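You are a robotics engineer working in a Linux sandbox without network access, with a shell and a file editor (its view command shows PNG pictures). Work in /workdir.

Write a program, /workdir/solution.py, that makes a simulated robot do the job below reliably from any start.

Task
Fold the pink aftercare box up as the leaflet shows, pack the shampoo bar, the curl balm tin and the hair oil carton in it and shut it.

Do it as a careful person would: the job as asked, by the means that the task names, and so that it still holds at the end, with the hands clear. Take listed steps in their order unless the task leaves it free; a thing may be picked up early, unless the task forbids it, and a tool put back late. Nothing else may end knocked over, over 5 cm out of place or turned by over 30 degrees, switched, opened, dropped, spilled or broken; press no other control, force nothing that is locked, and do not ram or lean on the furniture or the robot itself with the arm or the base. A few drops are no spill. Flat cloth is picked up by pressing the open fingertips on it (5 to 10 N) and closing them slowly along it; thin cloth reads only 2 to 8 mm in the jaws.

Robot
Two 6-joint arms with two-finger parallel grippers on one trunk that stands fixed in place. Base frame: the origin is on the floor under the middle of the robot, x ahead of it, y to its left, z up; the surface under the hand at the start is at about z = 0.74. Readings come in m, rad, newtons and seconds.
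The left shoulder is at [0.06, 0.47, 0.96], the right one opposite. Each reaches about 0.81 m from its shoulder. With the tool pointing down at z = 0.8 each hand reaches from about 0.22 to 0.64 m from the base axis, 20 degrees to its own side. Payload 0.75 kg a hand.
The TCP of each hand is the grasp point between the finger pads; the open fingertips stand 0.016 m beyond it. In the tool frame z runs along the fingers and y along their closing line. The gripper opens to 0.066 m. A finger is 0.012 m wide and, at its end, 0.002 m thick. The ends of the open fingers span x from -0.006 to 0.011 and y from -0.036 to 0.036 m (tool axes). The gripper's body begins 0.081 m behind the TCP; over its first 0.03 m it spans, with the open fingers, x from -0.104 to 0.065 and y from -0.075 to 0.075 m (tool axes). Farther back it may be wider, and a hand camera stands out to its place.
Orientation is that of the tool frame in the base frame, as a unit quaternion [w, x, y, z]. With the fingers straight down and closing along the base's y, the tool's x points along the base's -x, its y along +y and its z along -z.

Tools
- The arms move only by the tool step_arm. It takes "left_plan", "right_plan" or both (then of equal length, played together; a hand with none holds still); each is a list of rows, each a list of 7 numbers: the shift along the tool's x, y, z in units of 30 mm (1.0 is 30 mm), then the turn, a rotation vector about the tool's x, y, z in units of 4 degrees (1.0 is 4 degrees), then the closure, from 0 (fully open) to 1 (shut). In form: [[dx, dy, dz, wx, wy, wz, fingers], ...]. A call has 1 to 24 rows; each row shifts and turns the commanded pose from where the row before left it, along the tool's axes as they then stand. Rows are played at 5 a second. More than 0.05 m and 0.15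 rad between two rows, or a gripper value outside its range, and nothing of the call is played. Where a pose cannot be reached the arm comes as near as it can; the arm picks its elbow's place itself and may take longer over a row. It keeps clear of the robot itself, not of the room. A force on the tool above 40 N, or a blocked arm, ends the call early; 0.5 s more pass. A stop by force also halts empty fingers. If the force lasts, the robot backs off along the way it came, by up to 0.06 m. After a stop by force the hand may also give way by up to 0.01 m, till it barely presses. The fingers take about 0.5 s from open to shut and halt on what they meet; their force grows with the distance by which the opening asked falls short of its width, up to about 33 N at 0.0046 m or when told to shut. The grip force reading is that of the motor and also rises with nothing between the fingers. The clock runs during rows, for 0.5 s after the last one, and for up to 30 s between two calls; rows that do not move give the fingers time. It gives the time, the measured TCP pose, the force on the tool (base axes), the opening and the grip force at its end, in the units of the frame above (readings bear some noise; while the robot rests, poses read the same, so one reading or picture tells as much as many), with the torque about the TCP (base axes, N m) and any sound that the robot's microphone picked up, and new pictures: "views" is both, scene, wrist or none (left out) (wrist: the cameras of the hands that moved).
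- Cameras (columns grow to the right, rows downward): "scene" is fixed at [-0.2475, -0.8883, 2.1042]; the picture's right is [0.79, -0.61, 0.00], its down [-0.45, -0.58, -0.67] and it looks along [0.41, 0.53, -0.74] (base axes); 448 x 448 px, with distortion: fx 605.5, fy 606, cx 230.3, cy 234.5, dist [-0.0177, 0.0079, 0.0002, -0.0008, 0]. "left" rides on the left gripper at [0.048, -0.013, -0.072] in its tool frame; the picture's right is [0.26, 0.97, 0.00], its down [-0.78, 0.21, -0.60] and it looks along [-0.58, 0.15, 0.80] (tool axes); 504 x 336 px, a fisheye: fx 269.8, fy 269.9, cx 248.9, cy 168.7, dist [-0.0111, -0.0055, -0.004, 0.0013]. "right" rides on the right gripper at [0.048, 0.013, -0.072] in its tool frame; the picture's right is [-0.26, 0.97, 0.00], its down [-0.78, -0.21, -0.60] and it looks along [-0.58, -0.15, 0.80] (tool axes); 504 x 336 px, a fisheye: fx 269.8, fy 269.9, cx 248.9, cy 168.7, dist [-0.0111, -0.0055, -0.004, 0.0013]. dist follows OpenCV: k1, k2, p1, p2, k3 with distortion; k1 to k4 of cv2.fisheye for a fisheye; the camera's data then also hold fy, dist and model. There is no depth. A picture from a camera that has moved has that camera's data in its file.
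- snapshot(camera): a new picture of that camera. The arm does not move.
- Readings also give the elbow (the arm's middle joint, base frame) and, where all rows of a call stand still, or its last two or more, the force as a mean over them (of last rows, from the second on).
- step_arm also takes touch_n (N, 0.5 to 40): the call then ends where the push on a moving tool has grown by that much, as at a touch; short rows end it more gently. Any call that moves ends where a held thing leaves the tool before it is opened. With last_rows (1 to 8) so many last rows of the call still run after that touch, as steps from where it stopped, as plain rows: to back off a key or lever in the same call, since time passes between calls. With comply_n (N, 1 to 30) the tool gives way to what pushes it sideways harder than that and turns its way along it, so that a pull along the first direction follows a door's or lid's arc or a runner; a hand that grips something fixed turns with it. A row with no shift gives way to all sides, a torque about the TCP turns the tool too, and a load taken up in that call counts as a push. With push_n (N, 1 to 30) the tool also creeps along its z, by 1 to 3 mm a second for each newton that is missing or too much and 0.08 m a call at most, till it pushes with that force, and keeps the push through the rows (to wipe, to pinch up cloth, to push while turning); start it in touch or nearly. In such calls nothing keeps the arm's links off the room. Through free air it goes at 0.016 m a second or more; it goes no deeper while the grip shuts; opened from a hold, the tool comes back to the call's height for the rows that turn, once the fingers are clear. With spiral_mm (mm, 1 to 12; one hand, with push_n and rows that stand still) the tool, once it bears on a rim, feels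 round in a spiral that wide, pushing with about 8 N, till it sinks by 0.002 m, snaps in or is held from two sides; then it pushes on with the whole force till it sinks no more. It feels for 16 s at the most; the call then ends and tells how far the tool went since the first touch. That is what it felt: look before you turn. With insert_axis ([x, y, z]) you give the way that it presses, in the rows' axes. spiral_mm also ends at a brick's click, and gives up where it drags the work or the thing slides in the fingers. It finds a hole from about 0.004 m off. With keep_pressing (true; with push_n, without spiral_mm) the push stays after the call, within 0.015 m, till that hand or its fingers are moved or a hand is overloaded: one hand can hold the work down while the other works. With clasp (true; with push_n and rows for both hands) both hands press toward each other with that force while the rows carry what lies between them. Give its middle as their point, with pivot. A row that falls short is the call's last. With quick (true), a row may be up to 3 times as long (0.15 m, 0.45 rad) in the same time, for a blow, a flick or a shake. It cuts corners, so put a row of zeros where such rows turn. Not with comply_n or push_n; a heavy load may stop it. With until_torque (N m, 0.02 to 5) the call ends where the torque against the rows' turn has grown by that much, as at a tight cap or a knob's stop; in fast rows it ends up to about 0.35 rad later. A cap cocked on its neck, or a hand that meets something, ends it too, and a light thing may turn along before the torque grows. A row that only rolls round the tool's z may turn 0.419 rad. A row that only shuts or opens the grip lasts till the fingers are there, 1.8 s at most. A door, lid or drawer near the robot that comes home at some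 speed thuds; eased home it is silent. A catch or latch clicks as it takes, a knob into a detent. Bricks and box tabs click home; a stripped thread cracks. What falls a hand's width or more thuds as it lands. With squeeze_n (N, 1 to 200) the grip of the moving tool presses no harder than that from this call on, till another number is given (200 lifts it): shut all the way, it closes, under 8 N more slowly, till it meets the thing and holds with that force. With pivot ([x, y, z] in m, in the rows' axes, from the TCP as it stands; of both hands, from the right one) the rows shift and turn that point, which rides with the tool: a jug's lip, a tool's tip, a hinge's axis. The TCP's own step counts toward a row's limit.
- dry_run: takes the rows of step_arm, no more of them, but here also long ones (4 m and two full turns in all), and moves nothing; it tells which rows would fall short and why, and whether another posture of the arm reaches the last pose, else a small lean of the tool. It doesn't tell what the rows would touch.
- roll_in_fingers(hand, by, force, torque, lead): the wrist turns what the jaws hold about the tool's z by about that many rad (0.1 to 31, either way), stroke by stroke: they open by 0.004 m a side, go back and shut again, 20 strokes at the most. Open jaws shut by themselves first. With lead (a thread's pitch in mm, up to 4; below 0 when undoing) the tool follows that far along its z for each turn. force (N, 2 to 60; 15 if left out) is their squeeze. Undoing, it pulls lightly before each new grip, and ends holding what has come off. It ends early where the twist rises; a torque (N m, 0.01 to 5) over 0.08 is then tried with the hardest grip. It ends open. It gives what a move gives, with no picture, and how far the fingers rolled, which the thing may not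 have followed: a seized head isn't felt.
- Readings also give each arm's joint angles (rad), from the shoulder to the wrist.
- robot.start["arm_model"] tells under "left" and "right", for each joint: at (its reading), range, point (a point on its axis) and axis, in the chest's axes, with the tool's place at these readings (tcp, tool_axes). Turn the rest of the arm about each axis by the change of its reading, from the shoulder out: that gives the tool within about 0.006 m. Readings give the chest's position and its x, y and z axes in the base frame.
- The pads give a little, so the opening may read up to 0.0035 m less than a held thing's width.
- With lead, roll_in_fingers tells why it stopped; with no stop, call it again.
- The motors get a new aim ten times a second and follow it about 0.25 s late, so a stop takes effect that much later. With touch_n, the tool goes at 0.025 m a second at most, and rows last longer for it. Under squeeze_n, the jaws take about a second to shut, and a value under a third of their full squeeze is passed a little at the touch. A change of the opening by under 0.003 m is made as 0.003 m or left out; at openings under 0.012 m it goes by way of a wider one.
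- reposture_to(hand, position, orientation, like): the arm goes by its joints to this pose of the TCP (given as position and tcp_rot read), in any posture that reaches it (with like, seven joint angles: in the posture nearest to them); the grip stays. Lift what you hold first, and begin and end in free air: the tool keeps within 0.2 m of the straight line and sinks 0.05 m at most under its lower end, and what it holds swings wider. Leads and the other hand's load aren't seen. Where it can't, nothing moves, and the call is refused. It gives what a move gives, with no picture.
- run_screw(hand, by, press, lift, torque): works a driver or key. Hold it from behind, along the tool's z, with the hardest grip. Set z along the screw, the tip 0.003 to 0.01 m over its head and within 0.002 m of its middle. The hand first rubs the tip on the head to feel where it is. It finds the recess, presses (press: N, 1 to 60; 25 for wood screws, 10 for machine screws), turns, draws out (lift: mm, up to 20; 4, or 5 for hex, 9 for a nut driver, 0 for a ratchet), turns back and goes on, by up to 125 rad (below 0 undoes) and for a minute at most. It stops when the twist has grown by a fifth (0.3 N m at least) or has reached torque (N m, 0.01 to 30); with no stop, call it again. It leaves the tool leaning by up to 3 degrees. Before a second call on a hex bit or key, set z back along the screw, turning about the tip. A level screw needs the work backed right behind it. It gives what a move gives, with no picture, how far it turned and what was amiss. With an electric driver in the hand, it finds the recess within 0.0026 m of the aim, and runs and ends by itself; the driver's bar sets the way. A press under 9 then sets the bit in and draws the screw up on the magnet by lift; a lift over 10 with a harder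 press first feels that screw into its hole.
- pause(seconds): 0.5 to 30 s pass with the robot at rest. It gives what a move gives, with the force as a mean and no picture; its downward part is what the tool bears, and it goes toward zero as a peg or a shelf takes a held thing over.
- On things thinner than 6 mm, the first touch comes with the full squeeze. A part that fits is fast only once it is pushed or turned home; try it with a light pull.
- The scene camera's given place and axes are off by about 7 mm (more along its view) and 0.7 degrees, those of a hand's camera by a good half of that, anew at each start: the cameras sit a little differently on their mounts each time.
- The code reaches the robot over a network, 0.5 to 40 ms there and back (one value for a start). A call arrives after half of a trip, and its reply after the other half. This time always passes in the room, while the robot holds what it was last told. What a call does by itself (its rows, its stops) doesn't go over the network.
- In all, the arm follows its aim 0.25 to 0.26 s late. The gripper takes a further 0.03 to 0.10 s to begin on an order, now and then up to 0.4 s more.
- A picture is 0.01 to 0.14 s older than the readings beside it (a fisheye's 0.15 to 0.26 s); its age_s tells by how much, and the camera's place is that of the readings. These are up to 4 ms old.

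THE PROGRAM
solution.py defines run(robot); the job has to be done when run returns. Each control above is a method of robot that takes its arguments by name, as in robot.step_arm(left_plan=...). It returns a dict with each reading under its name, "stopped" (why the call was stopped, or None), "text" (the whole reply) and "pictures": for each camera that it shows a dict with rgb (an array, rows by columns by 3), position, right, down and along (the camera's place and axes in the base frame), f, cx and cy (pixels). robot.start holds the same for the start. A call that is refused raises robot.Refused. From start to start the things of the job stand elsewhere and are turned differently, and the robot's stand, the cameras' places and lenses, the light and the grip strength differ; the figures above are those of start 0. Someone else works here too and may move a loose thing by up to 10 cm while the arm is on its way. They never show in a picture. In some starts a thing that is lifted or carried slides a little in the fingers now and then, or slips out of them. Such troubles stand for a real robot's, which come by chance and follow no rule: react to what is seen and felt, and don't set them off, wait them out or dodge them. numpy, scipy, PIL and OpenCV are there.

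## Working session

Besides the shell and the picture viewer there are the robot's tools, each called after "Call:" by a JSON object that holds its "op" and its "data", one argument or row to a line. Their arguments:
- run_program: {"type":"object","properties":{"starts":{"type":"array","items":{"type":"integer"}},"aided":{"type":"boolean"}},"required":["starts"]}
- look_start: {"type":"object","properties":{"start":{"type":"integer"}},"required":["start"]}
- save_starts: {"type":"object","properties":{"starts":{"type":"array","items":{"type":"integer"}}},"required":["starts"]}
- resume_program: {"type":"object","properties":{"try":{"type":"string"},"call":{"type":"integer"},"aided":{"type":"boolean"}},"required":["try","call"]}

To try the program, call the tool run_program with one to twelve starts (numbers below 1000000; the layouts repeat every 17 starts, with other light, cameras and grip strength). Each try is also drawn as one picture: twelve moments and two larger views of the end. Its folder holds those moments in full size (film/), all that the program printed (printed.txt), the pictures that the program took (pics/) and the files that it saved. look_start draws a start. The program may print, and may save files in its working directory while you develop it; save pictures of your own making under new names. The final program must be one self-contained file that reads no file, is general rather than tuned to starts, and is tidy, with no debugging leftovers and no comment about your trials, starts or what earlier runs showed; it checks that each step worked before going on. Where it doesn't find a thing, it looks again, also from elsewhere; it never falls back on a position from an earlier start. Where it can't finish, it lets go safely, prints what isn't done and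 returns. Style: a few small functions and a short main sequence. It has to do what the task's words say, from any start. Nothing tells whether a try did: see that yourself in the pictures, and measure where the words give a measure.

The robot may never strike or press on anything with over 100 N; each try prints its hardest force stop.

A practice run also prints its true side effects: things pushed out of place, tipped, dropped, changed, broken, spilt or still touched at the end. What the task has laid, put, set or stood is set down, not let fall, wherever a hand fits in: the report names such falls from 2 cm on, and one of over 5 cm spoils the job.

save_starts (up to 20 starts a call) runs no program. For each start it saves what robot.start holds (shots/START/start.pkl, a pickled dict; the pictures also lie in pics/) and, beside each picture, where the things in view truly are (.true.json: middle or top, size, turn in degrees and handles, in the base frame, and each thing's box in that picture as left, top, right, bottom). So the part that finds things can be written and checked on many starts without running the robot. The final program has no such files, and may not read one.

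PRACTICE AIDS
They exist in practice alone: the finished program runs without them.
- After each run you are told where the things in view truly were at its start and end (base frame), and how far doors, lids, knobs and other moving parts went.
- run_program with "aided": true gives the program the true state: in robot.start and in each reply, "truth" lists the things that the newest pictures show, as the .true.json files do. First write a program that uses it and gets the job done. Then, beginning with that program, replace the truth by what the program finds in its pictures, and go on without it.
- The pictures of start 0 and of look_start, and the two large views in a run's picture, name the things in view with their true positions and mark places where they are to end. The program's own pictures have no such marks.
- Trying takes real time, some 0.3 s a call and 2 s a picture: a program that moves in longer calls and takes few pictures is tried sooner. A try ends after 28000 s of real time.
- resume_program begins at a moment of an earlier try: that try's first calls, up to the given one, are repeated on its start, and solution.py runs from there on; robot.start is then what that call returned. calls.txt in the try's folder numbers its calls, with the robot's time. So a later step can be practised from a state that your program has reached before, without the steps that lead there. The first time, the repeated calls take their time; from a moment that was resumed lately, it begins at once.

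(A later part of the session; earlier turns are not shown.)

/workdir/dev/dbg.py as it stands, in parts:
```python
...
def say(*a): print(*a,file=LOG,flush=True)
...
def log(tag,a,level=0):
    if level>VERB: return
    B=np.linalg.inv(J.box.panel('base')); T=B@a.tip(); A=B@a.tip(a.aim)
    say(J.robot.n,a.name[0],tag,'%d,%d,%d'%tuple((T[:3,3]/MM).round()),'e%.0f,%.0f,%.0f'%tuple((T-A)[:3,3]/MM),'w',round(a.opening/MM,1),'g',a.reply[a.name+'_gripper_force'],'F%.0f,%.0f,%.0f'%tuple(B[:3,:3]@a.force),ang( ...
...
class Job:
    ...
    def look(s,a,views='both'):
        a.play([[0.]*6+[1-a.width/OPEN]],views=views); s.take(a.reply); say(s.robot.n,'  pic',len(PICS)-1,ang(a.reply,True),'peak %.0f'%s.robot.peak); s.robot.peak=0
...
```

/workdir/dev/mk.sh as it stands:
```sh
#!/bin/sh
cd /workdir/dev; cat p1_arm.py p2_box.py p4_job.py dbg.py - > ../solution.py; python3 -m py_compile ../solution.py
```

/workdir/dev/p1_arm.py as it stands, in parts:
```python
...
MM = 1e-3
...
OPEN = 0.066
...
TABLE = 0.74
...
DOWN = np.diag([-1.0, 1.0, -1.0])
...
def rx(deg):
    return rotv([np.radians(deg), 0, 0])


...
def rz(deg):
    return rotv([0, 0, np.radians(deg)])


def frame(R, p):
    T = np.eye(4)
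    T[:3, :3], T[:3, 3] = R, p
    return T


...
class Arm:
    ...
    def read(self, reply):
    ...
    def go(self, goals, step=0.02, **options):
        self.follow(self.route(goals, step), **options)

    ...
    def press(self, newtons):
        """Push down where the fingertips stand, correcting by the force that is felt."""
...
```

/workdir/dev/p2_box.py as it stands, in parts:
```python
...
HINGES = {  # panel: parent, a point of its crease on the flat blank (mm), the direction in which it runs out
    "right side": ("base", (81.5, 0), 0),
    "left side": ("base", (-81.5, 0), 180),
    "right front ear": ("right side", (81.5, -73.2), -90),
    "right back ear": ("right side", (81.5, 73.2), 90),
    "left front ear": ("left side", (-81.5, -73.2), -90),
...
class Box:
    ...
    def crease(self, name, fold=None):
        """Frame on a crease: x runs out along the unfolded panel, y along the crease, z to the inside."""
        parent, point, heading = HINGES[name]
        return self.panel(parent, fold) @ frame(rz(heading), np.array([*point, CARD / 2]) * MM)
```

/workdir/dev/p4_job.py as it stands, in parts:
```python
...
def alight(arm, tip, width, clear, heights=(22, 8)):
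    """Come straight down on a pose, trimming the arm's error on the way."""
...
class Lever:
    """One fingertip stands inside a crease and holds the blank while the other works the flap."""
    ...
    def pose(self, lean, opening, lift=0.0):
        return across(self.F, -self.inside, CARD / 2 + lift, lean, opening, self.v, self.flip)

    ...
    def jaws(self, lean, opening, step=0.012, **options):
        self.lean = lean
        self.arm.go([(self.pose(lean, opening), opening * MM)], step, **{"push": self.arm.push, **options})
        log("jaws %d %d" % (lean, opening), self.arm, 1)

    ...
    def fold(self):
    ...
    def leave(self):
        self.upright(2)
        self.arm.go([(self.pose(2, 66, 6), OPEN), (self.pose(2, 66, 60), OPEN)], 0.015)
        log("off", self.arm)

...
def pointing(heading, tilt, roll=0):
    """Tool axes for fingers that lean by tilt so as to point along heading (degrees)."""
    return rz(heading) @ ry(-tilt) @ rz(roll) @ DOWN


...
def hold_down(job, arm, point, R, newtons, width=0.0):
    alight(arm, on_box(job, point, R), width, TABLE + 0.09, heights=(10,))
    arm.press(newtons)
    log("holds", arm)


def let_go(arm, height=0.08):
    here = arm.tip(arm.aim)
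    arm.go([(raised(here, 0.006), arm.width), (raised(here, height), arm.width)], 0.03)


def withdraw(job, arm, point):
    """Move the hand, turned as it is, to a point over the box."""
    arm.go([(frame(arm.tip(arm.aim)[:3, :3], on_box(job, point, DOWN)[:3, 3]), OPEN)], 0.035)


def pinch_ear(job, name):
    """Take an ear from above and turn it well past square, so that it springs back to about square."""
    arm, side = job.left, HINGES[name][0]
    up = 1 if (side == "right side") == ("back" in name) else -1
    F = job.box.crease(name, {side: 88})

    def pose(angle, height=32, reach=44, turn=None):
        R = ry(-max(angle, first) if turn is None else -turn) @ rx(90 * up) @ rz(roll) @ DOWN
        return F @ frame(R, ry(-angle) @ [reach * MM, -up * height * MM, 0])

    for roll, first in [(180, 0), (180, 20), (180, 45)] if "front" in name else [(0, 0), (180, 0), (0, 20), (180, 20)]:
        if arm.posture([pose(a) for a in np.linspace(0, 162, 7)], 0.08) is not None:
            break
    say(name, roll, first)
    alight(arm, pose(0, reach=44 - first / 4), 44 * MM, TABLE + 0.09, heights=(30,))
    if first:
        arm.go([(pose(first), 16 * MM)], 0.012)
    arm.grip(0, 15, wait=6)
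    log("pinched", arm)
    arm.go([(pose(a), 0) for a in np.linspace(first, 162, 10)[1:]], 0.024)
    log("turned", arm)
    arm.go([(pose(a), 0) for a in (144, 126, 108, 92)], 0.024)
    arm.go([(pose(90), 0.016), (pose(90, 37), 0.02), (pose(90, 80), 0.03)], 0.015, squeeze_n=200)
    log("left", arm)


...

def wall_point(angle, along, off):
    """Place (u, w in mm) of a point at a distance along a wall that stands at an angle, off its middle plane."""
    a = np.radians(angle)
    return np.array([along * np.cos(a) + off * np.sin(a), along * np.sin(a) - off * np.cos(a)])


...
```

```bash
cd /workdir/dev && cat fake.py clear.py film.py lg; ls ../runs; ls ../runs/031*; cat ../runs/031*/log.txt | tail -50
```

```text
# kinematic stand-in for the robot: checks that a program runs and stays in reach.  usage: fake.py [start] [json of folds/pose]
import sys,pickle,os,json,numpy as np,runpy,glob,copy
from scipy.spatial.transform import Rotation
sys.path.insert(0,'/workdir/dev'); import clear
os.makedirs('/tmp/fake',exist_ok=True); os.chdir('/tmp/fake')
G=runpy.run_path('/workdir/solution.py')
class Robot:
    class Refused(Exception): pass
    def __init__(s,seed,box=None,fold={}):
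        s.start=pickle.load(open(f'/workdir/shots/{seed}/start.pkl','rb'))
        s.arms={h:G['Arm'](s,h) for h in('left','right')}; s.w={h:.066 for h in s.arms}; s.t=0; s.n=G['N0']; s.worst={}
        s.cmd={h:a.chain(a.q)[0] for h,a in s.arms.items()}; s.q={h:a.q.copy() for h,a in s.arms.items()}
        T=json.load(open(glob.glob(f'/workdir/shots/{seed}/pics/*scene.true.json')[0])); T=T['things'] if isinstance(T,dict) and 'things' in T else T
        s.truth=[t for t in T if isinstance(t,dict)]
        if box:
            for t in s.truth:
                if t['name']=='pink aftercare box': t['centre'][:2]=box[:2]; t['yaw']=box[2]
        s.truth=[t for t in s.truth if t['name'][19:] not in fold]+[dict(name='pink aftercare box '+k,now=v) for k,v in fold.items()]
        s.start['truth']=s.truth
    def ik(s,h,T,q):
        a=s.arms[h]; q,m=a.solve(G['frame'](T[:3,:3],G['apply'](T,G['TIP'])),q)
        if m>.006: print('call',s.n,h,'falls short by',round(m,3))
        return q
    def true(s,h):
        a=getattr(G['run'].__globals__['J'],h,None)
        return s.q[h] if a is None else s.q[h]-(a.told-a.aim)
    def check(s):
        J=G['run'].__globals__['J']
        if J is None: return
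        H={h:clear.hand(getattr(J,h),s.true(h),s.w[h]) for h in s.q}
        d=clear.near(H['left'],H['right']) if np.linalg.norm(H['left']['rail'][0]-H['right']['rail'][0])<450 else (999,)
        if d[0]<s.worst.get('hands',(35,))[0]: s.worst['hands']=d
        for h in s.moved:
            body={k:v for k,v in H[h].items() if k[0]!='f'}
            if min(v[:,2].min() for v in body.values())<940:
                d=clear.near(body,clear.panels(J.box))
                if d[0]<s.worst.get(h,(12,))[0]: s.worst[h]=d
            x=min(v[:,0].min() for k,v in H[h].items() if k!='fore')
            if x<s.worst.get(h+' x',(175,))[0]: s.worst[h+' x']=(x,)
    def reply(s,views=None,cams=()):
        if s.worst: print('call',s.n+1,{k:(round(v[0]),*v[1:]) for k,v in s.worst.items()}); s.worst={}
        s.n+=1; r=dict(stopped=None,text='',time_s=s.t,truth=s.truth,pictures={})
        for h,a in s.arms.items():
            T=a.chain(s.true(h))[0]; x,y,z,w=Rotation.from_matrix(T[:3,:3]).as_quat()
            r.update({h+'_position':T[:3,3].tolist(),h+'_tcp_rot':[w,x,y,z],h+'_ft_force':(-getattr(getattr(G['run'].__globals__['J'],h,None),'push',np.zeros(3))).tolist(),h+'_mean force':[0,0,0],h+'_wrist_torque':[0,0,0],h+'_width':s.w[h],h+'_gripper_force':0,h+'_joint angles':np.insert(s.true(h),2,0).tolist()})
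        return r
    def step_arm(s,left_plan=None,right_plan=None,views=None,**o):
        bad=set(o)-{'touch_n','last_rows','comply_n','push_n','keep_pressing','squeeze_n','quick','pivot'}; assert not bad,bad
        if left_plan and right_plan: assert len(left_plan)==len(right_plan)
        for h,plan in(('left',left_plan),('right',right_plan)):
            if plan is None: continue
            assert 1<=len(plan)<=24,len(plan); json.dumps(plan)
            for row in plan:
                assert np.linalg.norm(row[:3])*.03<=.05 and np.radians(np.linalg.norm(row[3:6])*4)<=.15 and 0<=row[6]<=1,row
                s.cmd[h]=s.cmd[h]@G['frame'](G['rotv'](np.radians(np.array(row[3:6])*4)),np.array(row[:3])*.03)
                s.q[h]=s.ik(h,s.cmd[h],s.q[h]); s.w[h]=(1-row[6])*.066; s.moved=[h]
                if any(row[:6]): s.check()
        s.t+=.5+.2*len(left_plan or right_plan)
        return s.reply()
    def reposture_to(s,hand,position,orientation,like):
        w,x,y,z=orientation; s.cmd[hand]=G['frame'](Rotation.from_quat([x,y,z,w]).as_matrix(),position)
        q0=s.q[hand]; q1=s.ik(hand,s.cmd[hand],np.delete(like,2)); s.moved=[hand]
        for k in np.linspace(0,1,8): s.q[hand]=q0+k*(q1-q0); s.check()
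        s.t+=3; return s.reply()
    def snapshot(s,camera): return s.reply()
    def pause(s,seconds): s.t+=seconds; return s.reply()
if __name__=='__main__':
    r=Robot(int(sys.argv[1]) if len(sys.argv)>1 else 7,*(eval(sys.argv[2]) if len(sys.argv)>2 else ()))
    G['run'](r); print('ok',r.n,'calls',round(r.t),'s')
# design-time clearance model (mm in tool axes about the fingertip midpoint; b = distance behind the tips)
import numpy as np
from scipy.spatial import cKDTree, ConvexHull
def skin(V,step=5):
    V=np.array(V,float); out=[]
    for s in ConvexHull(V).simplices:
        a,b,c=V[s]; n=int(max(np.linalg.norm(a-b),np.linalg.norm(a-c),np.linalg.norm(b-c))/step)+1
        i,j=np.mgrid[0:n+1,0:n+1]; m=i+j<=n; out.append(a+np.outer(i[m]/n,b-a)+np.outer(j[m]/n,c-a))
    P=np.concatenate(out); return P[np.unique(np.round(P/(step*.6)),axis=0,return_index=True)[1]]
def cube(x,y,b): return [(i-3.4,j,-k) for i in x for j in y for k in b]
PARTS={'rail':skin(cube((-32,32),(-75,75),(97,113))),'wrist':skin(cube((-32,32),(-36,36),(113,240)),8),
 'd405':skin([(x-3.4,y,-b) for y in(-22,22) for x,b in((-102,112),(-63,129),(-112,133),(-73,152),(-30,130),(-30,165),(-85,160))]),
 'eye':skin(cube((33,65),(-27,27),(85,115)))}
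FING=skin([(x-3.4,y,-b) for xs,ys,b in(((-1.6,8.4),(0,2),0),((-14,15.6),(3.5,17),36),((-28,25),(8,42),97)) for x in xs for y in ys],3)
def hand(arm,q,w):
    T=arm.tip(q); o={k:v for k,v in PARTS.items()}
    o['f+']=FING+[0,w*500,0]; o['f-']=(FING+[0,w*500,0])*[1,-1,1]
    o={k:v@T[:3,:3].T+T[:3,3]*1000 for k,v in o.items()}
    pts=arm.chain(q+arm.offset)[1]*1000; a,b=pts[3],pts[4]; a=b+(a-b)/np.linalg.norm(a-b)*300 if np.linalg.norm(a-b)>1 else pts[2]
    d=(b-a)/np.linalg.norm(b-a); e=np.cross(d,[0,0,1]); e/=np.linalg.norm(e); f=np.cross(d,e)
    o['fore']=np.array([a+(b-a)*s+36*(np.cos(t)*e+np.sin(t)*f) for s in np.linspace(0,1.08,30) for t in np.arange(12)*np.pi/6])
    return o
def near(A,B):
    nb=list(B); P=np.concatenate([B[k] for k in nb]); idx=np.repeat(np.arange(len(nb)),[len(B[k]) for k in nb]); t=cKDTree(P); best=(999,'','')
    for k,v in A.items():
        d,i=t.query(v,distance_upper_bound=min(best[0],80))
        if d.min()<best[0]: best=(d.min(),k,nb[idx[i[d.argmin()]]])
    return best
OUT={'right side':[(81.5,-73.2),(130.8,-73.2),(130.8,73.2),(81.5,73.2)],'right back ear':[(84.5,73.2),(128.8,73.2),(128.9,110),(119.6,130),(84.5,130)],
'right front ear':[(84.5,-73.2),(128.8,-73.2),(127.6,-115),(118,-133.5),(84.5,-133.5)],'right lid wing':[(77,131.1),(91.7,136.4),(104.7,151.2),(118.4,176),(118.4,246.5),(77,262.5)],
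'front wall':[(-82.7,-76.5),(82.7,-76.5),(82.7,-125.7),(-82.7,-125.7)],'wall top':[(-80,-125.7),(80,-125.7),(80,-132.6),(-80,-132.6)],'inner wall':[(-78.7,-132.6),(78.7,-132.6),(76,-179.1),(61,-182),(-61,-182),(-76,-179.1)],
'back wall':[(-81.8,76.5),(81.8,76.5),(81.8,125.7),(-81.8,125.7)],'lid':[(-77,125.7),(77,125.7),(77,268.6),(-77,268.6)],'lid flap':[(-72.8,268.6),(72.8,268.6),(61,309.5),(-61,309.5)]}
for k in list(OUT):
    if k.startswith('right'): OUT[k.replace('right','left')]=[(-x,y) for x,y in OUT[k]]
SK={k:skin([(x,y,z) for x,y in v for z in(0,3)],3) for k,v in OUT.items()}
def panels(box,names=None):
    o={}
    for k in names or SK:
        T=box.panel(k); o[k]=SK[k]@T[:3,:3].T+T[:3,3]*1000
    return o
import sys
from u import *
# usage: film.py run [crop]  : sheet of the logged pictures
d=sorted(glob.glob('/workdir/runs/*'))[-1] if len(sys.argv)<2 or sys.argv[1]=='-' else glob.glob('/workdir/runs/'+sys.argv[1]+'*')[-1]
L=pickle.load(open(d+'/log.pkl','rb')); ims=[]
sel=[int(a) for a in sys.argv[2:]] or range(len(L))
for i in sel:
    for c,p in L[i]['pictures'].items():
        if c=='scene':
            t=[t for t in L[i].get('truth',[]) if t['name']=='pink aftercare box']
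            uv=proj(p,np.array(t[0]['centre'] if t else [.38,.1,.74])+[0,0,.04]); r=.2*p['f']/np.linalg.norm(p['position']-[.38,.1,.74])
            im=Image.fromarray(p['rgb']).resize((504,336),Image.LANCZOS,box=tuple(np.clip([uv[0]-r*1.2,uv[1]-r*.8,uv[0]+r*1.2,uv[1]+r*.8],0,448)))
        else: im=Image.fromarray(np.rot90(p['rgb'],2))
        im=np.array(im); cv2.putText(im,str(i),(5,20),0,.7,(0,255,0),2); ims.append(im)
sheet(ims,3 if len(ims)<10 else 4)
cat $(ls -d /workdir/runs/* | tail -1)/log.txt
002_start0
003_start1
003_start7
004_start7
005_start7
006_start12
006_start7
007_start7
008_start7
009_start7
010_start7
011_start7
012_start7
013_start7
014_start7
015_start7
016_start7
017_start7
018_start7
019_start7
020_start7
021_start7
022_start7
023_start7
024_start7
025_start7
026_start7
027_start7
028_start7
029_start7
030_start7
031_start7
calls.txt
film
film.png
log.pkl
log.txt
pics
printed.txt
solution.py
255 l off -1,-157,60 e-1,-3,-3 w 65.9 g 0.1 F1,-1,-4 (382 192 1 y0 t0) rsi:76 lsi:77 rfe:83 rbe:83 lfe:82 lbe:82 wt:6 iw:8
256   pic 0 (382 192 1 y0 t0) rsi:76 lsi:77 rfe:83 rbe:83 lfe:82 lbe:82 wt:6 iw:8 peak 30
262 l holds 0,47,3 e0,1,-1 w 0.0 g 25.9 F2,-2,15 (382 192 0 y0 t0)
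268 r raise 93 1 -1,-149,21 e-1,2,1 w 50.0 g 0.2 F-4,-5,3 (382 193 0 y0 t0)
269 r raise 87 27 -1,-145,41 e-1,0,-5 w 50.1 g 0.8 F1,0,-3 (382 193 0 y0 t0) fw:7 wt:11 iw:13
270 r raise 73 49 -1,-134,59 e-1,-3,-8 w 50.3 g 1.0 F0,-0,-7 (382 193 0 y0 t0) fw:16 wt:15 iw:17
271 r raise 54 67 0,-114,84 e-0,-2,-1 w 50.3 g 0.7 F-5,-8,0 (382 193 0 y0 t0) fw:35 wt:18 iw:20
272 r raise 31 80 0,-91,99 e0,-2,1 w 50.1 g 0.4 F-7,-8,0 (382 193 0 y0 t0) fw:53
273 r raise -8 79 4,-52,101 e4,-2,3 w 50.0 g 0.2 F-6,-10,2 (382 193 0 y0 t0) lsi:75 rfe:87 lfe:87 fw:81 wt:16 iw:18
274 r raise -22 71 3,-36,97 e3,-1,7 w 49.8 g 0.1 F-7,-10,4 (382 193 0 y0 t0) rfe:95 lfe:95 fw:92 wt:18 iw:20
275 r raise -28 62 3,-28,91 e3,1,11 w 49.6 g 0.0 F-6,-9,6 (382 193 0 y0 t0) rfe:107 lfe:107 fw:94 wt:25 iw:26
276 r off 0,-189,117 e0,-1,-1 w 49.8 g 0.0 F5,5,-2 (382 193 0 y0 t0) rfe:83 lfe:82 fw:47 wt:10 iw:11
278   pic 1 (380 195 1 y1 t0) rsi:75 lsi:75 rfe:83 rbe:83 lfe:82 lbe:82 fw:46 wt:9 iw:11 peak 17
287 l slid -34,-84,3 e13,15,0 w 49.6 g 0.0 F-1,10,16 (348 93 0 y-2 t0) fw:44
288 l slid -42,-99,3 e18,16,0 w 49.3 g 0.0 F2,10,17 (341 78 0 y-3 t0)
289 l slid -45,-102,3 e20,13,0 w 49.1 g 0.0 F6,3,18 (338 75 0 y-3 t0)
292   pic 2 (334 75 1 y-3 t0) rsi:75 lsi:75 rfe:83 rbe:83 lfe:81 lbe:82 fw:44 wt:9 iw:11 peak 20
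DRAGGED 292
299 l holds 2,47,3 e2,1,-1 w 0.0 g 24.8 F-2,0,14 (334 75 0 y-3 t0)
303 r curl 15 70 3,-112,55 e3,-2,-1 w 50.7 g 0.1 F-4,-5,2 (334 75 0 y-3 t0) rsi:75 lsi:74 rfe:85 lfe:85 fw:75
304 r curl -19 70 5,-80,54 e5,-4,-2 w 50.4 g 0.0 F-2,-9,2 (334 75 0 y-3 t0) rfe:111 lfe:110 fw:95 wt:18 iw:17
305 r curl -30 61 5,-69,48 e5,-3,2 w 50.7 g 0.2 F-2,-7,7 (334 75 0 y-3 t0) rsi:72 lsi:69 rfe:145 lfe:137 fw:102 wt:23 iw:22
306 r curl -30 52 5,-66,47 e5,2,6 w 51.0 g 1.2 F-3,-5,7 (334 75 0 y-3 t0) rsi:68 lsi:67 rfe:147 lfe:142 fw:105 wt:33 iw:24
307 r curl -27 43 5,-62,50 e5,7,13 w 42.1 g 1.8 F-2,-5,10 (334 75 0 y-3 t0) rsi:67 rfe:142 wt:38
308 r curl -22 34 6,-59,52 e6,13,21 w 36.4 g 2.8 F-2,-3,15 (334 75 0 y-3 t0) rsi:68 rfe:145 lfe:145 wt:39 iw:25
309 r curl -15 29 6,-58,56 e6,17,26 w 28.8 g 3.8 F-0,1,16 (334 75 0 y-3 t0) lsi:68 fw:102 wt:45
310 r curl -9 28 6,-60,58 e6,17,28 w 18.9 g 3.3 F0,-0,19 (334 75 0 y-3 t0) rfe:139 lfe:139 fw:94 wt:54
311   pic 3 (334 75 0 y-3 t0) rsi:68 lsi:68 rfe:139 rbe:82 lfe:139 lbe:82 fw:94 wt:54 iw:24 peak 19
312 r pinch 6,-56,57 e6,17,28 w 0.0 g 22.9 F-0,-1,19 (334 75 0 y-3 t0) rsi:71 lsi:71 rfe:136 lfe:136 fw:86 wt:66 iw:21
313 r pinch hard 6,-56,57 e6,16,28 w 0.0 g 22.5 F0,-2,20 (334 75 0 y-3 t0) wt:67 iw:20
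314 STOP stopped in row 1 (right hand): the force on the tool passed its limit at 40 N (the readings are from after the stop); the commanded pose is now the measured one
```

View /workdir/start0/pics/000_scene.png

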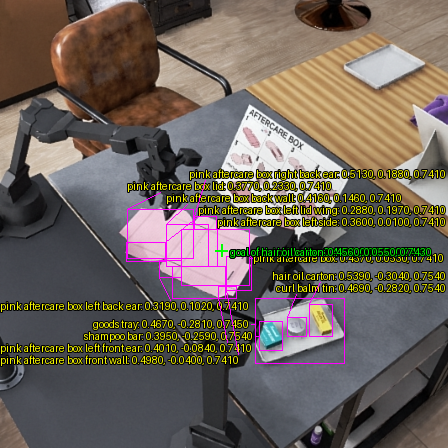

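```bash
cd /workdir
cat runs/030*/log.txt; tail -32 runs/030*/solution.py; cat runs/030*/printed.txt | tail -20; cat runs/025*/log.txt | head -120
```

```text
169 l jaws 20 64 -68,2,14 e-1,2,-0 w 63.6 g 0.0 F-7,5,22 (397 183 0 y0 t0) rsi:75 lsi:80 lfe:-1 lbe:-1
170 l jaws 42 56 -58,2,21 e-0,2,-1 w 53.9 g 0.0 F-6,4,22 (396 183 0 y0 t0) lsi:105
171 l jaws 42 40 -53,2,16 e-2,2,-1 w 37.7 g 0.1 F-6,5,23 (396 183 0 y0 t0) lsi:124
172 l jaws 42 28 -50,2,12 e-3,2,0 w 27.0 g 1.2 F-8,5,23 (396 183 0 y0 t0) lsi:138 lfe:-7 lbe:-7
173 l jaws 42 22 -49,2,11 e-5,2,1 w 22.8 g 5.3 F-8,4,24 (396 183 0 y0 t0) lsi:145 lfe:-24 lbe:-24
174 l jaws 42 19 -49,2,10 e-5,2,1 w 19.9 g 6.7 F-11,5,25 (396 183 0 y0 t0) lsi:150 lfe:-38 lbe:-38
175 STOP stopped in row 4 (left hand): the held thing left the tool; the commanded pose is now the measured one
        for n in HINGES:
            if n in T: s.box.fold[n]=T[n]['now']
    def look(s,a,views='both'):
        a.play([[0.]*6+[1-a.width/OPEN]],views=views); s.take(a.reply); say(s.robot.n,'  pic',len(PICS)-1,ang(a.reply,True),'peak %.0f'%s.robot.peak); s.robot.peak=0
def at(job,p,R=np.eye(3)): return job.box.panel('base')@frame(R@DOWN,np.array(p,float)*MM)
def flap(job,name,L,v,flip,goal):
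    for i in range(4):
        before=job.box.fold[name]
        if before>goal: break
        Lever(job.left,job.box.crease(name),L,before,v,flip).run()
        job.look(job.left,'both')
        if before>55: break
def roll(job):
    for i in range(5):
        before=job.box.fold['wall top']+job.box.fold['inner wall']
        if before>80: break
        F=job.box.crease('wall top')@frame(np.eye(3),[3.45*MM,0,0])
        Lever(job.left,F,50,before,0,-1,24).run()
        job.look(job.left,'both')
        if before>60: break
N0=158
VERB=1
def run(robot):
    job=Job(robot); a=job.left
    for name,flip in(('left side',-1),('right side',1)):
        L=Lever(a,job.box.crease(name),49.3,76,0,flip); L.inside=45
        alight(a,L.pose(1,66),OPEN,TABLE+.09); a.press(19)
        L.jaws(20,64,squeeze_n=10); L.jaws(42,56); L.jaws(42,40,.003); L.jaws(42,28,.003)
        for S,w in((10,22),(16,19),(24,16),(33,12)):
            L.jaws(42,w,.002,squeeze_n=S,wait=3)
        L.jaws(42,30,.003,push=(0,0,-12),squeeze_n=200)
        L.leave(); job.look(a)
Traceback (most recent call last):
  File "solution.py", line 595, in run
    L.jaws(42,w,.002,squeeze_n=S,wait=3)
    ~~~~~~^^^^^^^^^^^^^^^^^^^^^^^^^^^^^^
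  File "solution.py", line 329, in jaws
    self.arm.go([(self.pose(lean, opening), opening * MM)], step, **{"push": self.arm.push, **options})
    ~~~~~~~~~~~^^^^^^^^^^^^^^^^^^^^^^^^^^^^^^^^^^^^^^^^^^^^^^^^^^^^^^^^^^^^^^^^^^^^^^^^^^^^^^^^^^^^^^^^
  File "solution.py", line 181, in go
    self.follow(self.route(goals, step), **options)
    ~~~~~~~~~~~^^^^^^^^^^^^^^^^^^^^^^^^^^^^^^^^^^^^
  File "solution.py", line 178, in follow
    self.play(rows + [[0.0] * 6 + rows[-1][6:]] * wait, **options)
    ~~~~~~~~~^^^^^^^^^^^^^^^^^^^^^^^^^^^^^^^^^^^^^^^^^^^^^^^^^^^^^
  File "solution.py", line 156, in play
    raise Mishap(self.reply["stopped"])
<run_path>.Mishap: stopped in row 4 (left hand): the held thing left the tool; the commanded pose is now the measured one
11 l slid 21,132,3 e-2,-12,-0 w 50.0 g 0.0 F2,-6,7 (390 157 0 y2 t0)
12 l slid 24,145,3 e-2,-10,-0 w 50.1 g 0.3 F2,-7,7 (391 168 1 y2 t0)
15   pic 0 (391 170 1 y2 t0) peak 19
55 l off 104,1,61 e-0,1,-3 w 65.9 g 0.0 F-0,-0,-3 (382 172 1 y2 t0) rsi:40
56   pic 1 (382 172 1 y2 t0) rsi:40 peak 29
72 l off 95,3,63 e0,3,-2 w 65.9 g 0.0 F1,-0,-3 (367 176 1 y0 t0) rsi:70 rfe:-1 rbe:-1
73   pic 2 (367 176 1 y0 t0) rsi:70 rfe:-1 rbe:-1 peak 25
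88 l off 86,1,63 e4,1,-1 w 65.9 g 0.1 F-0,-1,-3 (364 177 1 y0 t0) rsi:76
89   pic 3 (364 177 1 y0 t0) rsi:76 rfe:-1 peak 24
97 l slid 13,27,3 e-8,-6,-0 w 50.5 g 1.4 F-6,0,10 (376 183 0 y0 t0)
98 l slid 21,33,3 e-8,-7,-0 w 50.4 g 1.4 F-6,-0,7 (383 188 0 y0 t0)
101   pic 4 (383 189 1 y1 t0) rsi:76 rfe:-1 peak 18
139 l off -107,1,63 e-2,1,-1 w 65.9 g 0.1 F-0,-1,-4 (387 187 1 y0 t0) lsi:66
140   pic 5 (387 187 1 y0 t0) rsi:75 lsi:66 peak 38
157 l off -81,-3,63 e0,-3,-1 w 65.1 g 0.0 F0,0,-4 (396 183 1 y0 t0) lsi:76 lfe:-1 lbe:-1
158   pic 6 (396 183 1 y0 t0) rsi:75 lsi:76 lfe:-1 lbe:-1 peak 29
SIDES DONE 158
166 l slid -5,24,3 e6,-3,0 w 49.6 g 0.1 F8,-3,8 (393 184 0 y0 t0)
167 l slid -10,27,3 e7,-3,0 w 49.6 g 0.1 F6,-4,8 (389 186 0 y0 t0)
170   pic 7 (387 188 1 y0 t0) rsi:75 lsi:76 lfe:-1 lbe:-1 peak 15
176 r holds -60,-166,8 e2,2,5 w 0.0 g 25.7 F-1,-4,10 (388 190 1 y0 t0)
flip -1 [[0.36, 0.57, 1.69, 0.09, 0.88, -1.23], [0.53, 0.63, 1.57, 0.09, 0.94, 1.76]] [1]
182 l pinched 81,119,27 e-1,2,-5 w 2.1 g 17.8 F2,0,1 (387 191 1 y0 t0) rsi:88
184 l turned 70,36,30 e1,4,-3 w 2.8 g 17.0 F-4,5,2 (390 190 2 y-1 t1) rsi:86 rbe:157 bw:-1
186 l left 41,73,80 e0,0,-3 w 30.0 g 0.1 F-1,-0,-3 (387 191 1 y0 t0) rsi:76 rbe:83
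187   pic 8 (387 191 1 y0 t0) rsi:76 lsi:76 rbe:83 lfe:-1 lbe:-1 peak 19
flip -1 [[0.74, 0.97, 0.91, 0.1, 1.25, 2.29], [0.64, 0.74, 1.36, 0.09, 1.04, -0.64]] [1]
192 l pinched 82,-117,27 e-0,1,-6 w 2.1 g 17.5 F2,-2,0 (386 191 1 y1 t0) rsi:88 rfe:1 bw:0
194 l turned 67,-32,32 e-2,-0,-1 w 2.5 g 17.0 F-5,2,0 (389 190 3 y0 t1) rsi:86 rfe:157 fw:-1 iw:1
196 l left 40,-72,80 e-0,1,-3 w 29.5 g 0.1 F2,-2,-4 (387 191 1 y0 t0) rsi:76 rfe:83
197   pic 9 (387 191 1 y0 t0) rsi:76 lsi:76 rfe:83 rbe:83 lfe:-1 lbe:-1 peak 11
204 STOP stopped in row 3 (right hand): the force on the tool passed its limit at 76 N (the readings are from after the stop); the commanded pose is now the measured one
```

```bash
cd /workdir/dev && (cat flap.txt; cat <<'E'
N0=158
VERB=1
def run(robot):
    job=Job(robot); a=job.left
    for name,flip,last in(('left side',-1,14),('right side',1,12)):
        L=Lever(a,job.box.crease(name),49.3,76,0,flip); L.inside=46
        alight(a,L.pose(1,66),OPEN,TABLE+.09); a.press(17)
        L.jaws(20,64,squeeze_n=200); L.jaws(42,56); L.jaws(42,26,.003)
        for w in (20,17,last):
            for k in range(2):
                try:
                    L.jaws(42,w,.002,wait=2); break
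                except Mishap as e:
                    say('MISHAP',e); log('after',a); a.push=np.array([0,0,-15.])
        try: L.jaws(42,40,.004,push=(0,0,-12))
        except Mishap as e: say('MISHAP',e)
        L.leave(); job.look(a)
    say('OVER',job.robot.n)
E
) | ./mk.sh; python3 fake.py 7 '((0.396,0.183,0),{"right side":76,"left side":76})'
```

```text
call 169 {'left': (5, 'rail', 'right side')}
call 170 {'left': (2, 'rail', 'right side')}
call 171 {'left': (1, 'rail', 'right side')}
call 172 {'left': (1, 'rail', 'right side')}
call 173 {'left': (1, 'rail', 'right side')}
call 187 {'left': (5, 'rail', 'left side')}
call 188 {'left': (2, 'rail', 'left side')}
call 189 {'left': (1, 'rail', 'left side')}
call 190 {'left': (1, 'rail', 'left side')}
call 191 {'left': (1, 'rail', 'left side')}
ok 195 calls 55 s
```

Call:
{"op": "resume_program", "data": {
  "try": "025_start7",
  "call": 158,
  "aided": true
}}

```text
start 7: the program ran to its end; ended at 304 s after 40 calls; force stops 0; side effects: none; picture: runs/032_start7/film.png
truly, at the start (base frame, m): pink aftercare box middle [0.379, 0.065, 0.741], turned 5.0 degrees; shampoo bar middle [0.49, -0.268, 0.754], turned 107.0 degrees; pink aftercare box inside top [0.379, 0.067, 0.743], turned 5.0 degrees; curl balm tin middle [0.414, -0.286, 0.754], turned 95.0 degrees; hair oil carton middle [0.343, -0.302, 0.754], turned 100.0 degrees; pink aftercare box left side middle [0.273, 0.056, 0.741], turned to -0.0 degrees (shut 90.0, open 0.0); pink aftercare box back wall middle [0.37, 0.166, 0.741], turned to -0.0 degrees (shut 90.0, open 0.0); pink aftercare box left back ear middle [0.265, 0.156, 0.741], turned to 0.0 degrees (shut 90.0, open 0.0); pink aftercare box front wall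 middle [0.388, -0.036, 0.741], turned to -0.0 degrees (shut 90.0, open 0.0); pink aftercare box right side middle [0.485, 0.075, 0.741], turned to -0.0 degrees (shut 90.0, open 0.0); pink aftercare box left front ear middle [0.283, -0.046, 0.741], turned to -0.0 degrees (shut 90.0, open 0.0); pink aftercare box wall top middle [0.391, -0.064, 0.741], turned to -0.0 degrees (shut 90.0, open 0.0); pink aftercare box right back ear middle [0.476, 0.175, 0.741], turned to 0.0 degrees (shut 90.0, open 0.0); goods tray middle [0.417, -0.285, 0.745], turned 103.0 degrees; pink aftercare box inner wall middle [0.393, -0.091, 0.741], turned to 0.0 degrees (shut 90.0, open 0.0); pink aftercare box right front ear middle [0.494, -0.028, 0.741], turned to -0.0 degrees (shut 90.0, open 0.0)
truly, at the end (base frame, m): pink aftercare box middle [0.4, 0.179, 0.742], turned 0.0 degrees; shampoo bar middle [0.49, -0.268, 0.754], turned 107.0 degrees; pink aftercare box inside top [0.4, 0.181, 0.743], turned 0.0 degrees; curl balm tin middle [0.414, -0.286, 0.754], turned 95.0 degrees; hair oil carton middle [0.343, -0.302, 0.754], turned 100.0 degrees; pink aftercare box right side middle [0.484, 0.18, 0.766], turned to 84.5 degrees (shut 90.0, open 0.0); pink aftercare box right front ear middle [0.486, 0.077, 0.766], turned to -4.3 degrees (shut 90.0, open 0.0); pink aftercare box right back ear middle [0.486, 0.28, 0.766], turned to -4.5 degrees (shut 90.0, open 0.0); pink aftercare box front wall middle [0.4, 0.078, 0.742], turned to 0.2 degrees (shut 90.0, open 0.0); pink aftercare box back wall middle [0.4, 0.281, 0.742], turned to 0.0 degrees (shut 90.0, open 0.0); pink aftercare box wall top middle [0.4, 0.05, 0.742], turned to -0.0 degrees (shut 90.0, open 0.0); pink aftercare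 box left side middle [0.317, 0.179, 0.766], turned to 86.2 degrees (shut 90.0, open 0.0); pink aftercare box inner wall middle [0.4, 0.023, 0.742], turned to -0.0 degrees (shut 90.0, open 0.0); goods tray middle [0.417, -0.285, 0.745], turned 103.0 degrees; pink aftercare box left front ear middle [0.305, 0.079, 0.765], turned to -23.7 degrees (shut 90.0, open 0.0); box leaflet middle [0.681, 0.088, 0.873], turned -79.0 degrees
truly, parts that move: pink aftercare box left side turns from 90 (shut) to 0 (open) degrees: -0 at the start, -0 to 153.8 on the way, 86.2 at the end; pink aftercare box back wall turns from 90 (shut) to 0 (open) degrees: -0 at the start, -0 to 0.1 on the way, 0 at the end; pink aftercare box left back ear turns from 90 (shut) to 0 (open) degrees: 0 at the start, -54 to 0.1 on the way, -23.7 at the end; pink aftercare box front wall turns from 90 (shut) to 0 (open) degrees: -0 at the start, -0 to 0.2 on the way, 0.2 at the end; pink aftercare box right side turns from 90 (shut) to 0 (open) degrees: -0 at the start, -0 to 145 on the way, 84.5 at the end; pink aftercare box left front ear turns from 90 (shut) to 0 (open) degrees: -0 at the start, -54.1 to -0 on the way, -23.7 at the end; pink aftercare box wall top turns from 90 (shut) to 0 (open) degrees: -0 at the start, -0 to -0 on the way, -0 at the end; pink aftercare box right back ear turns from 90 (shut) to 0 (open) degrees: 0 at the start, -19.1 to 0.1 on the way, -4.5 at the end
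```

```bash
cd /workdir/dev && ./lg; python3 film.py -
```

```text
169 l jaws 20 64 -66,1,14 e-0,1,-0 w 63.8 g 0.1 F-5,4,20 (398 181 0 y0 t0) rsi:75 lsi:81 lfe:-1 lbe:-1
170 l jaws 42 56 -56,1,21 e1,1,-1 w 53.8 g 0.1 F-5,4,19 (398 181 0 y0 t0) lsi:106
171 l jaws 42 26 -52,2,12 e-7,2,0 w 24.6 g 0.0 F-10,6,26 (399 181 0 y0 t0) lsi:136 lfe:-5 lbe:-5
172 l jaws 42 20 -50,2,10 e-7,2,1 w 20.7 g 5.2 F-11,6,23 (400 181 0 y0 t0) lsi:143 lfe:-18 lbe:-18
173 l jaws 42 17 -49,1,10 e-7,1,1 w 17.8 g 5.6 F-11,6,26 (400 180 0 y0 t0) lsi:148 lfe:-30 lbe:-30
174 l jaws 42 14 -47,0,8 e-6,0,1 w 14.6 g 2.2 F-7,4,25 (402 179 0 y0 t0) lsi:154 lfe:-54 lbe:-54
175 l jaws 42 40 -49,-2,16 e1,-2,-1 w 38.1 g 0.1 F1,-2,19 (409 177 0 y1 t0) lsi:114 lfe:-24 lbe:-24
176 l jaws 42 42 -50,-2,17 e1,-2,-0 w 40.5 g 0.1 F2,-1,16 (409 177 0 y1 t0) lsi:111
177 l upright -67,-3,4 e1,-3,0 w 64.7 g 0.1 F-0,1,14 (410 177 0 y1 t0) lsi:86
178 l off -66,-4,65 e2,-4,1 w 65.2 g 0.1 F2,-2,-4 (409 178 1 y1 t0)
179   pic 0 (409 178 1 y1 t0) rsi:75 lsi:86 lfe:-24 lbe:-24 peak 29
187 l jaws 20 64 66,0,14 e0,-0,-0 w 64.1 g 0.0 F5,-4,19 (409 178 0 y1 t0) rsi:81
188 l jaws 42 56 55,-1,21 e-2,-1,-1 w 53.2 g 0.1 F5,-2,17 (409 178 0 y1 t0) rsi:106
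189 l jaws 42 26 47,0,12 e2,0,1 w 26.0 g 3.4 F6,-3,15 (409 178 0 y1 t0) rsi:139 rfe:-9 rbe:-9
190 STOP stopped in row 3 (left hand): the held thing left the tool; the commanded pose is now the measured one
MISHAP stopped in row 3 (left hand): the held thing left the tool; the commanded pose is now the measured one
190 l after 48,1,14 e0,0,0 w 20.3 g 2.2 F-0,1,4 (407 179 0 y0 t0) rsi:142 rfe:-15 rbe:-16
191 l jaws 42 20 46,1,12 e3,1,2 w 21.3 g 6.0 F2,1,13 (406 179 0 y0 t0) rsi:144
192 l jaws 42 17 46,1,13 e4,1,4 w 18.8 g 5.0 F4,-2,13 (406 179 0 y0 t0) rfe:-16 rbe:-17
193 l jaws 42 12 47,1,14 e7,1,7 w 14.4 g 7.0 F5,-0,14 (405 179 0 y0 t0) rsi:145 rfe:-19 rbe:-19
194 l jaws 42 40 49,2,16 e-1,2,0 w 38.5 g 0.0 F2,0,12 (403 180 0 y0 t0) rsi:118 rfe:-4 rbe:-4
195 l jaws 42 42 51,2,18 e0,2,1 w 42.1 g 0.2 F-1,1,9 (403 179 0 y0 t0) rsi:114
196 l upright 66,3,3 e-3,3,-1 w 65.9 g 0.0 F-4,4,4 (400 179 0 y0 t0) rsi:84
197 l off 71,-2,68 e2,-2,4 w 65.9 g 0.2 F1,-2,-3 (400 179 1 y0 t0)
198   pic 1 (400 179 1 y0 t0) rsi:84 lsi:86 rfe:-4 rbe:-4 lfe:-24 peak 20
OVER 198
```

View /tmp/a.png

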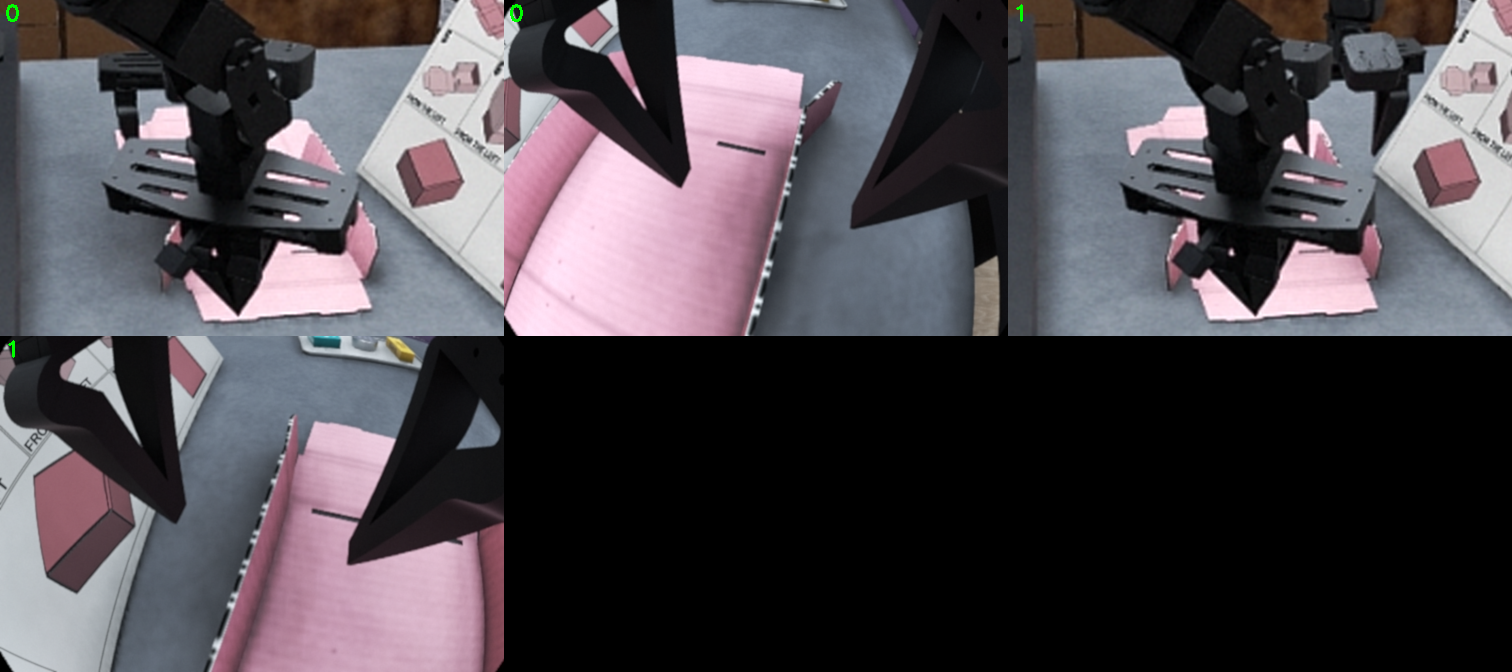

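```bash
cd /workdir/dev
python3 - <<'E'
s=open('p4_job.py').read()
a=s.index('def pinch_ear'); b=s.index('def wall_point')
s=s[:a]+'''def sweep_ear(job, name, dwell=2):
    """One finger sweeps an ear round and squeezes it toward its side wall, which the other finger backs."""
    arm, side = job.left, HINGES[name][0]
    up = 1 if (side == "right side") == ("back" in name) else -1
    F = job.box.crease(name, {side: 88})
    R = rx(90 * up) @ rz(180 if "front" in name else 0) @ DOWN

    def goal(u, w, width, height=33):
        return F @ frame(R, np.array([u, -up * height, w - width / 2]) * MM), width * MM

    start = 40 * np.tan(np.radians(min(job.box.fold[name], 30))) - 17
    alight(arm, *goal(31, start, 0), TABLE + 0.09, heights=(25,))
    arm.go([goal(31, 4, 12), goal(25, 24, 32), goal(10, 34, 42)], 0.012)
    log("square", arm)
    arm.go([goal(-6, 33, 35), goal(-20, 26, 28), goal(-28, 18, 19.5), goal(-30, 15.5, 17)], 0.008, wait=5 * dwell)
    log("squeezed", arm)
    arm.go([goal(-20, 28, 32), goal(-4, 35, 42), goal(14, 36, 46), goal(22, 36, 46), goal(22, 36, 46, 75)], 0.015)
    log("left", arm)


def fold_ears(job):
    for x, names in ((-60, ("right front ear", "right back ear")), (60, ("left back ear", "left front ear"))):
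        hold_down(job, job.right, (x, -168, 6), pointing(62, 32), 8)
        for name in names:
            sweep_ear(job, name, 8 if "back" in name else 1)
            job.look(job.left)
        if x > 0:
            withdraw(job, job.left, (-20, 60, 130))
        let_go(job.right)


'''+s[b:]
open('p4_job.py','w').write(s)
E
(cat flap.txt; cat <<'E'
N0=198
def run(robot):
    job=Job(robot)
    fold_ears(job)
    say('EARS',job.robot.n)
E
) | ./mk.sh; python3 fake.py 7 '((0.400,0.179,0),{"right side":84,"left side":86,"left front ear":-24,"left back ear":-24})'; cat /tmp/fake/log.txt
```

```text
call 201 {'hands': (0, 'f-', 'd405')}
call 202 {'hands': (0, 'f-', 'd405')}
call 203 {'hands': (1, 'f-', 'd405')}
call 204 {'hands': (31, 'f-', 'd405')}
call 206 {'hands': (28, 'f-', 'd405')}
call 245 {'hands': (25, 'rail', 'rail')}
call 246 {'hands': (31, 'eye', 'rail')}
call 247 {'hands': (26, 'eye', 'rail')}
ok 250 calls 100 s
205 r holds -60,-168,6 e-0,-0,-0 w 0.0 g 0 F0,0,8 (400 179 0 y0 t0) rsi:84 lsi:86 lfe:-24 lbe:-24
210 l square 70,-83,35 e-0,0,-0 w 42.0 g 0 F0,0,0 (400 179 0 y0 t0)
211 l squeezed 76,-43,35 e-0,0,0 w 17.0 g 0 F0,0,0 (400 179 0 y0 t0)
212 l left 71,-95,77 e-0,0,-0 w 46.0 g 0 F0,0,0 (400 179 0 y0 t0)
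213   pic -1 (400 179 0 y0 t0) rsi:84 lsi:86 lfe:-24 lbe:-24 peak 8
219 l square 70,83,35 e-0,0,-0 w 42.0 g 0 F0,0,0 (400 179 0 y0 t0)
221 l squeezed 76,43,35 e-0,0,-0 w 17.0 g 0 F0,0,0 (400 179 0 y0 t0)
222 l left 71,95,77 e-0,0,-0 w 46.0 g 0 F0,0,0 (400 179 0 y0 t0)
223   pic -1 (400 179 0 y0 t0) rsi:84 lsi:86 lfe:-24 lbe:-24 peak 8
229 r holds 60,-168,6 e-0,-0,-0 w 0.0 g 0 F0,0,8 (400 179 0 y0 t0)
235 l square -70,83,35 e-0,0,-0 w 42.0 g 0 F0,0,0 (400 179 0 y0 t0)
237 l squeezed -76,43,35 e-0,0,-0 w 17.0 g 0 F0,0,0 (400 179 0 y0 t0)
238 l left -71,95,77 e-0,0,-0 w 46.0 g 0 F0,0,0 (400 179 0 y0 t0)
239   pic -1 (400 179 0 y0 t0) rsi:84 lsi:86 lfe:-24 lbe:-24 peak 8
245 l square -70,-83,35 e-0,0,-0 w 42.0 g 0 F0,0,0 (400 179 0 y0 t0)
246 l squeezed -76,-43,35 e-0,0,-0 w 17.0 g 0 F0,0,0 (400 179 0 y0 t0)
247 l left -71,-95,77 e-0,0,-0 w 46.0 g 0 F0,0,0 (400 179 0 y0 t0)
248   pic -1 (400 179 0 y0 t0) rsi:84 lsi:86 lfe:-24 lbe:-24 peak 8
EARS 250
```

```bash
cd /workdir/dev && (cat flap.txt; cat <<'E'
N0=198
def run(robot):
    job=Job(robot)
    withdraw(job,job.left,(40,130,100))
    fold_ears(job)
    say('EARS',job.robot.n)
E
) | ./mk.sh; python3 fake.py 7 '((0.400,0.179,0),{"right side":84,"left side":86,"left front ear":-24,"left back ear":-24})'
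```

```text
call 246 {'hands': (25, 'rail', 'rail')}
call 247 {'hands': (31, 'eye', 'rail')}
call 248 {'hands': (26, 'eye', 'rail')}
ok 251 calls 102 s
```

Call:
{"op": "resume_program", "data": {
  "try": "032_start7",
  "call": 198,
  "aided": true
}}

```text
start 7: the program crashed; ended at 314 s after 9 calls; force stops 0; side effects: care inner is still touched; picture: runs/033_start7/film.png
truly, at the start (base frame, m): pink aftercare box middle [0.379, 0.065, 0.741], turned 5.0 degrees; shampoo bar middle [0.49, -0.268, 0.754], turned 107.0 degrees; pink aftercare box inside top [0.379, 0.067, 0.743], turned 5.0 degrees; curl balm tin middle [0.414, -0.286, 0.754], turned 95.0 degrees; hair oil carton middle [0.343, -0.302, 0.754], turned 100.0 degrees; pink aftercare box left side middle [0.273, 0.056, 0.741], turned to -0.0 degrees (shut 90.0, open 0.0); pink aftercare box back wall middle [0.37, 0.166, 0.741], turned to -0.0 degrees (shut 90.0, open 0.0); pink aftercare box left back ear middle [0.265, 0.156, 0.741], turned to 0.0 degrees (shut 90.0, open 0.0); pink aftercare box front wall middle [0.388, -0.036, 0.741], turned to -0.0 degrees (shut 90.0, open 0.0); pink aftercare box right side middle [0.485, 0.075, 0.741], turned to -0.0 degrees (shut 90.0, open 0.0); pink aftercare box left front ear middle [0.283, -0.046, 0.741], turned to -0.0 degrees (shut 90.0, open 0.0); pink aftercare box wall top middle [0.391, -0.064, 0.741], turned to -0.0 degrees (shut 90.0, open 0.0); pink aftercare box right back ear middle [0.476, 0.175, 0.741], turned to 0.0 degrees (shut 90.0, open 0.0); goods tray middle [0.417, -0.285, 0.745], turned 103.0 degrees; pink aftercare box inner wall middle [0.393, -0.091, 0.741], turned to 0.0 degrees (shut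 90.0, open 0.0); pink aftercare box right front ear middle [0.494, -0.028, 0.741], turned to -0.0 degrees (shut 90.0, open 0.0)
truly, at the end (base frame, m): pink aftercare box middle [0.401, 0.18, 0.742], turned 0.0 degrees; shampoo bar middle [0.49, -0.268, 0.754], turned 107.0 degrees; pink aftercare box inside top [0.401, 0.182, 0.743], turned 0.0 degrees; curl balm tin middle [0.414, -0.286, 0.754], turned 95.0 degrees; hair oil carton middle [0.343, -0.302, 0.754], turned 100.0 degrees; pink aftercare box inner wall middle [0.401, 0.024, 0.742], turned to 0.0 degrees (shut 90.0, open 0.0); pink aftercare box wall top middle [0.401, 0.051, 0.742], turned to -0.0 degrees (shut 90.0, open 0.0); pink aftercare box left front ear middle [0.306, 0.08, 0.765], turned to -23.7 degrees (shut 90.0, open 0.0); pink aftercare box front wall middle [0.401, 0.079, 0.742], turned to -0.0 degrees (shut 90.0, open 0.0); pink aftercare box right back ear middle [0.486, 0.281, 0.766], turned to -4.5 degrees (shut 90.0, open 0.0); pink aftercare box back wall middle [0.4, 0.282, 0.742], turned to -0.0 degrees (shut 90.0, open 0.0); pink aftercare box lid middle [0.4, 0.378, 0.742], turned to 0.0 degrees (shut 90.0, open 0.0); pink aftercare box right lid wing middle [0.496, 0.381, 0.742], turned to 0.0 degrees (shut 90.0, open 0.0); pink aftercare box right side middle [0.484, 0.18, 0.766], turned to 84.5 degrees (shut 90.0, open 0.0); pink aftercare box left back ear middle [0.306, 0.279, 0.765], turned to -23.7 degrees (shut 90.0, open 0.0); pink aftercare box right front ear middle [0.487, 0.078, 0.766], turned to -4.3 degrees (shut 90.0, open 0.0)
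truly, parts that move: pink aftercare box left side turns from 90 (shut) to 0 (open) degrees: -0 at the start, -0 to 153.8 on the way, 86.2 at the end; pink aftercare box back wall turns from 90 (shut) to 0 (open) degrees: -0 at the start, -0 to 0.1 on the way, -0 at the end; pink aftercare box left back ear turns from 90 (shut) to 0 (open) degrees: 0 at the start, -54 to 0 on the way, -23.7 at the end; pink aftercare box front wall turns from 90 (shut) to 0 (open) degrees: -0 at the start, -0 to 0.2 on the way, -0 at the end; pink aftercare box right side turns from 90 (shut) to 0 (open) degrees: -0 at the start, -0 to 145 on the way, 84.5 at the end; pink aftercare box left front ear turns from 90 (shut) to 0 (open) degrees: -0 at the start, -54.1 to -0 on the way, -23.7 at the end; pink aftercare box wall top turns from 90 (shut) to 0 (open) degrees: -0 at the start, -0 to -0 on the way, -0 at the end; pink aftercare box right back ear turns from 90 (shut) to 0 (open) degrees: 0 at the start, -19.1 to 0 on the way, -4.5 at the end
Traceback (most recent call last):
  File "solution.py", line 597, in run
    fold_ears(job)
    ~~~~~~~~~^^^^^
  File "solution.py", line 466, in fold_ears
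    sweep_ear(job, name, 8 if "back" in name else 1)
    ~~~~~~~~~^^^^^^^^^^^^^^^^^^^^^^^^^^^^^^^^^^^^^^^
  File "solution.py", line 453, in sweep_ear
    alight(arm, *goal(31, start, 0), TABLE + 0.09, heights=(25,))
    ~~~~~~^^^^^^^^^^^^^^^^^^^^^^^^^^^^^^^^^^^^^^^^^^^^^^^^^^^^^^^
  File "solution.py", line 290, in alight
    arm.travel(raised(tip, 60 * MM), width, clear)
    ~~~~~~~~~~^^^^^^^^^^^^^^^^^^^^^^^^^^^^^^^^^^^^
  File "solution.py", line 221, in travel
    raise Mishap("the %s hand does not reach" % self.name)
<run_path>.Mishap: the left hand does not reach
```

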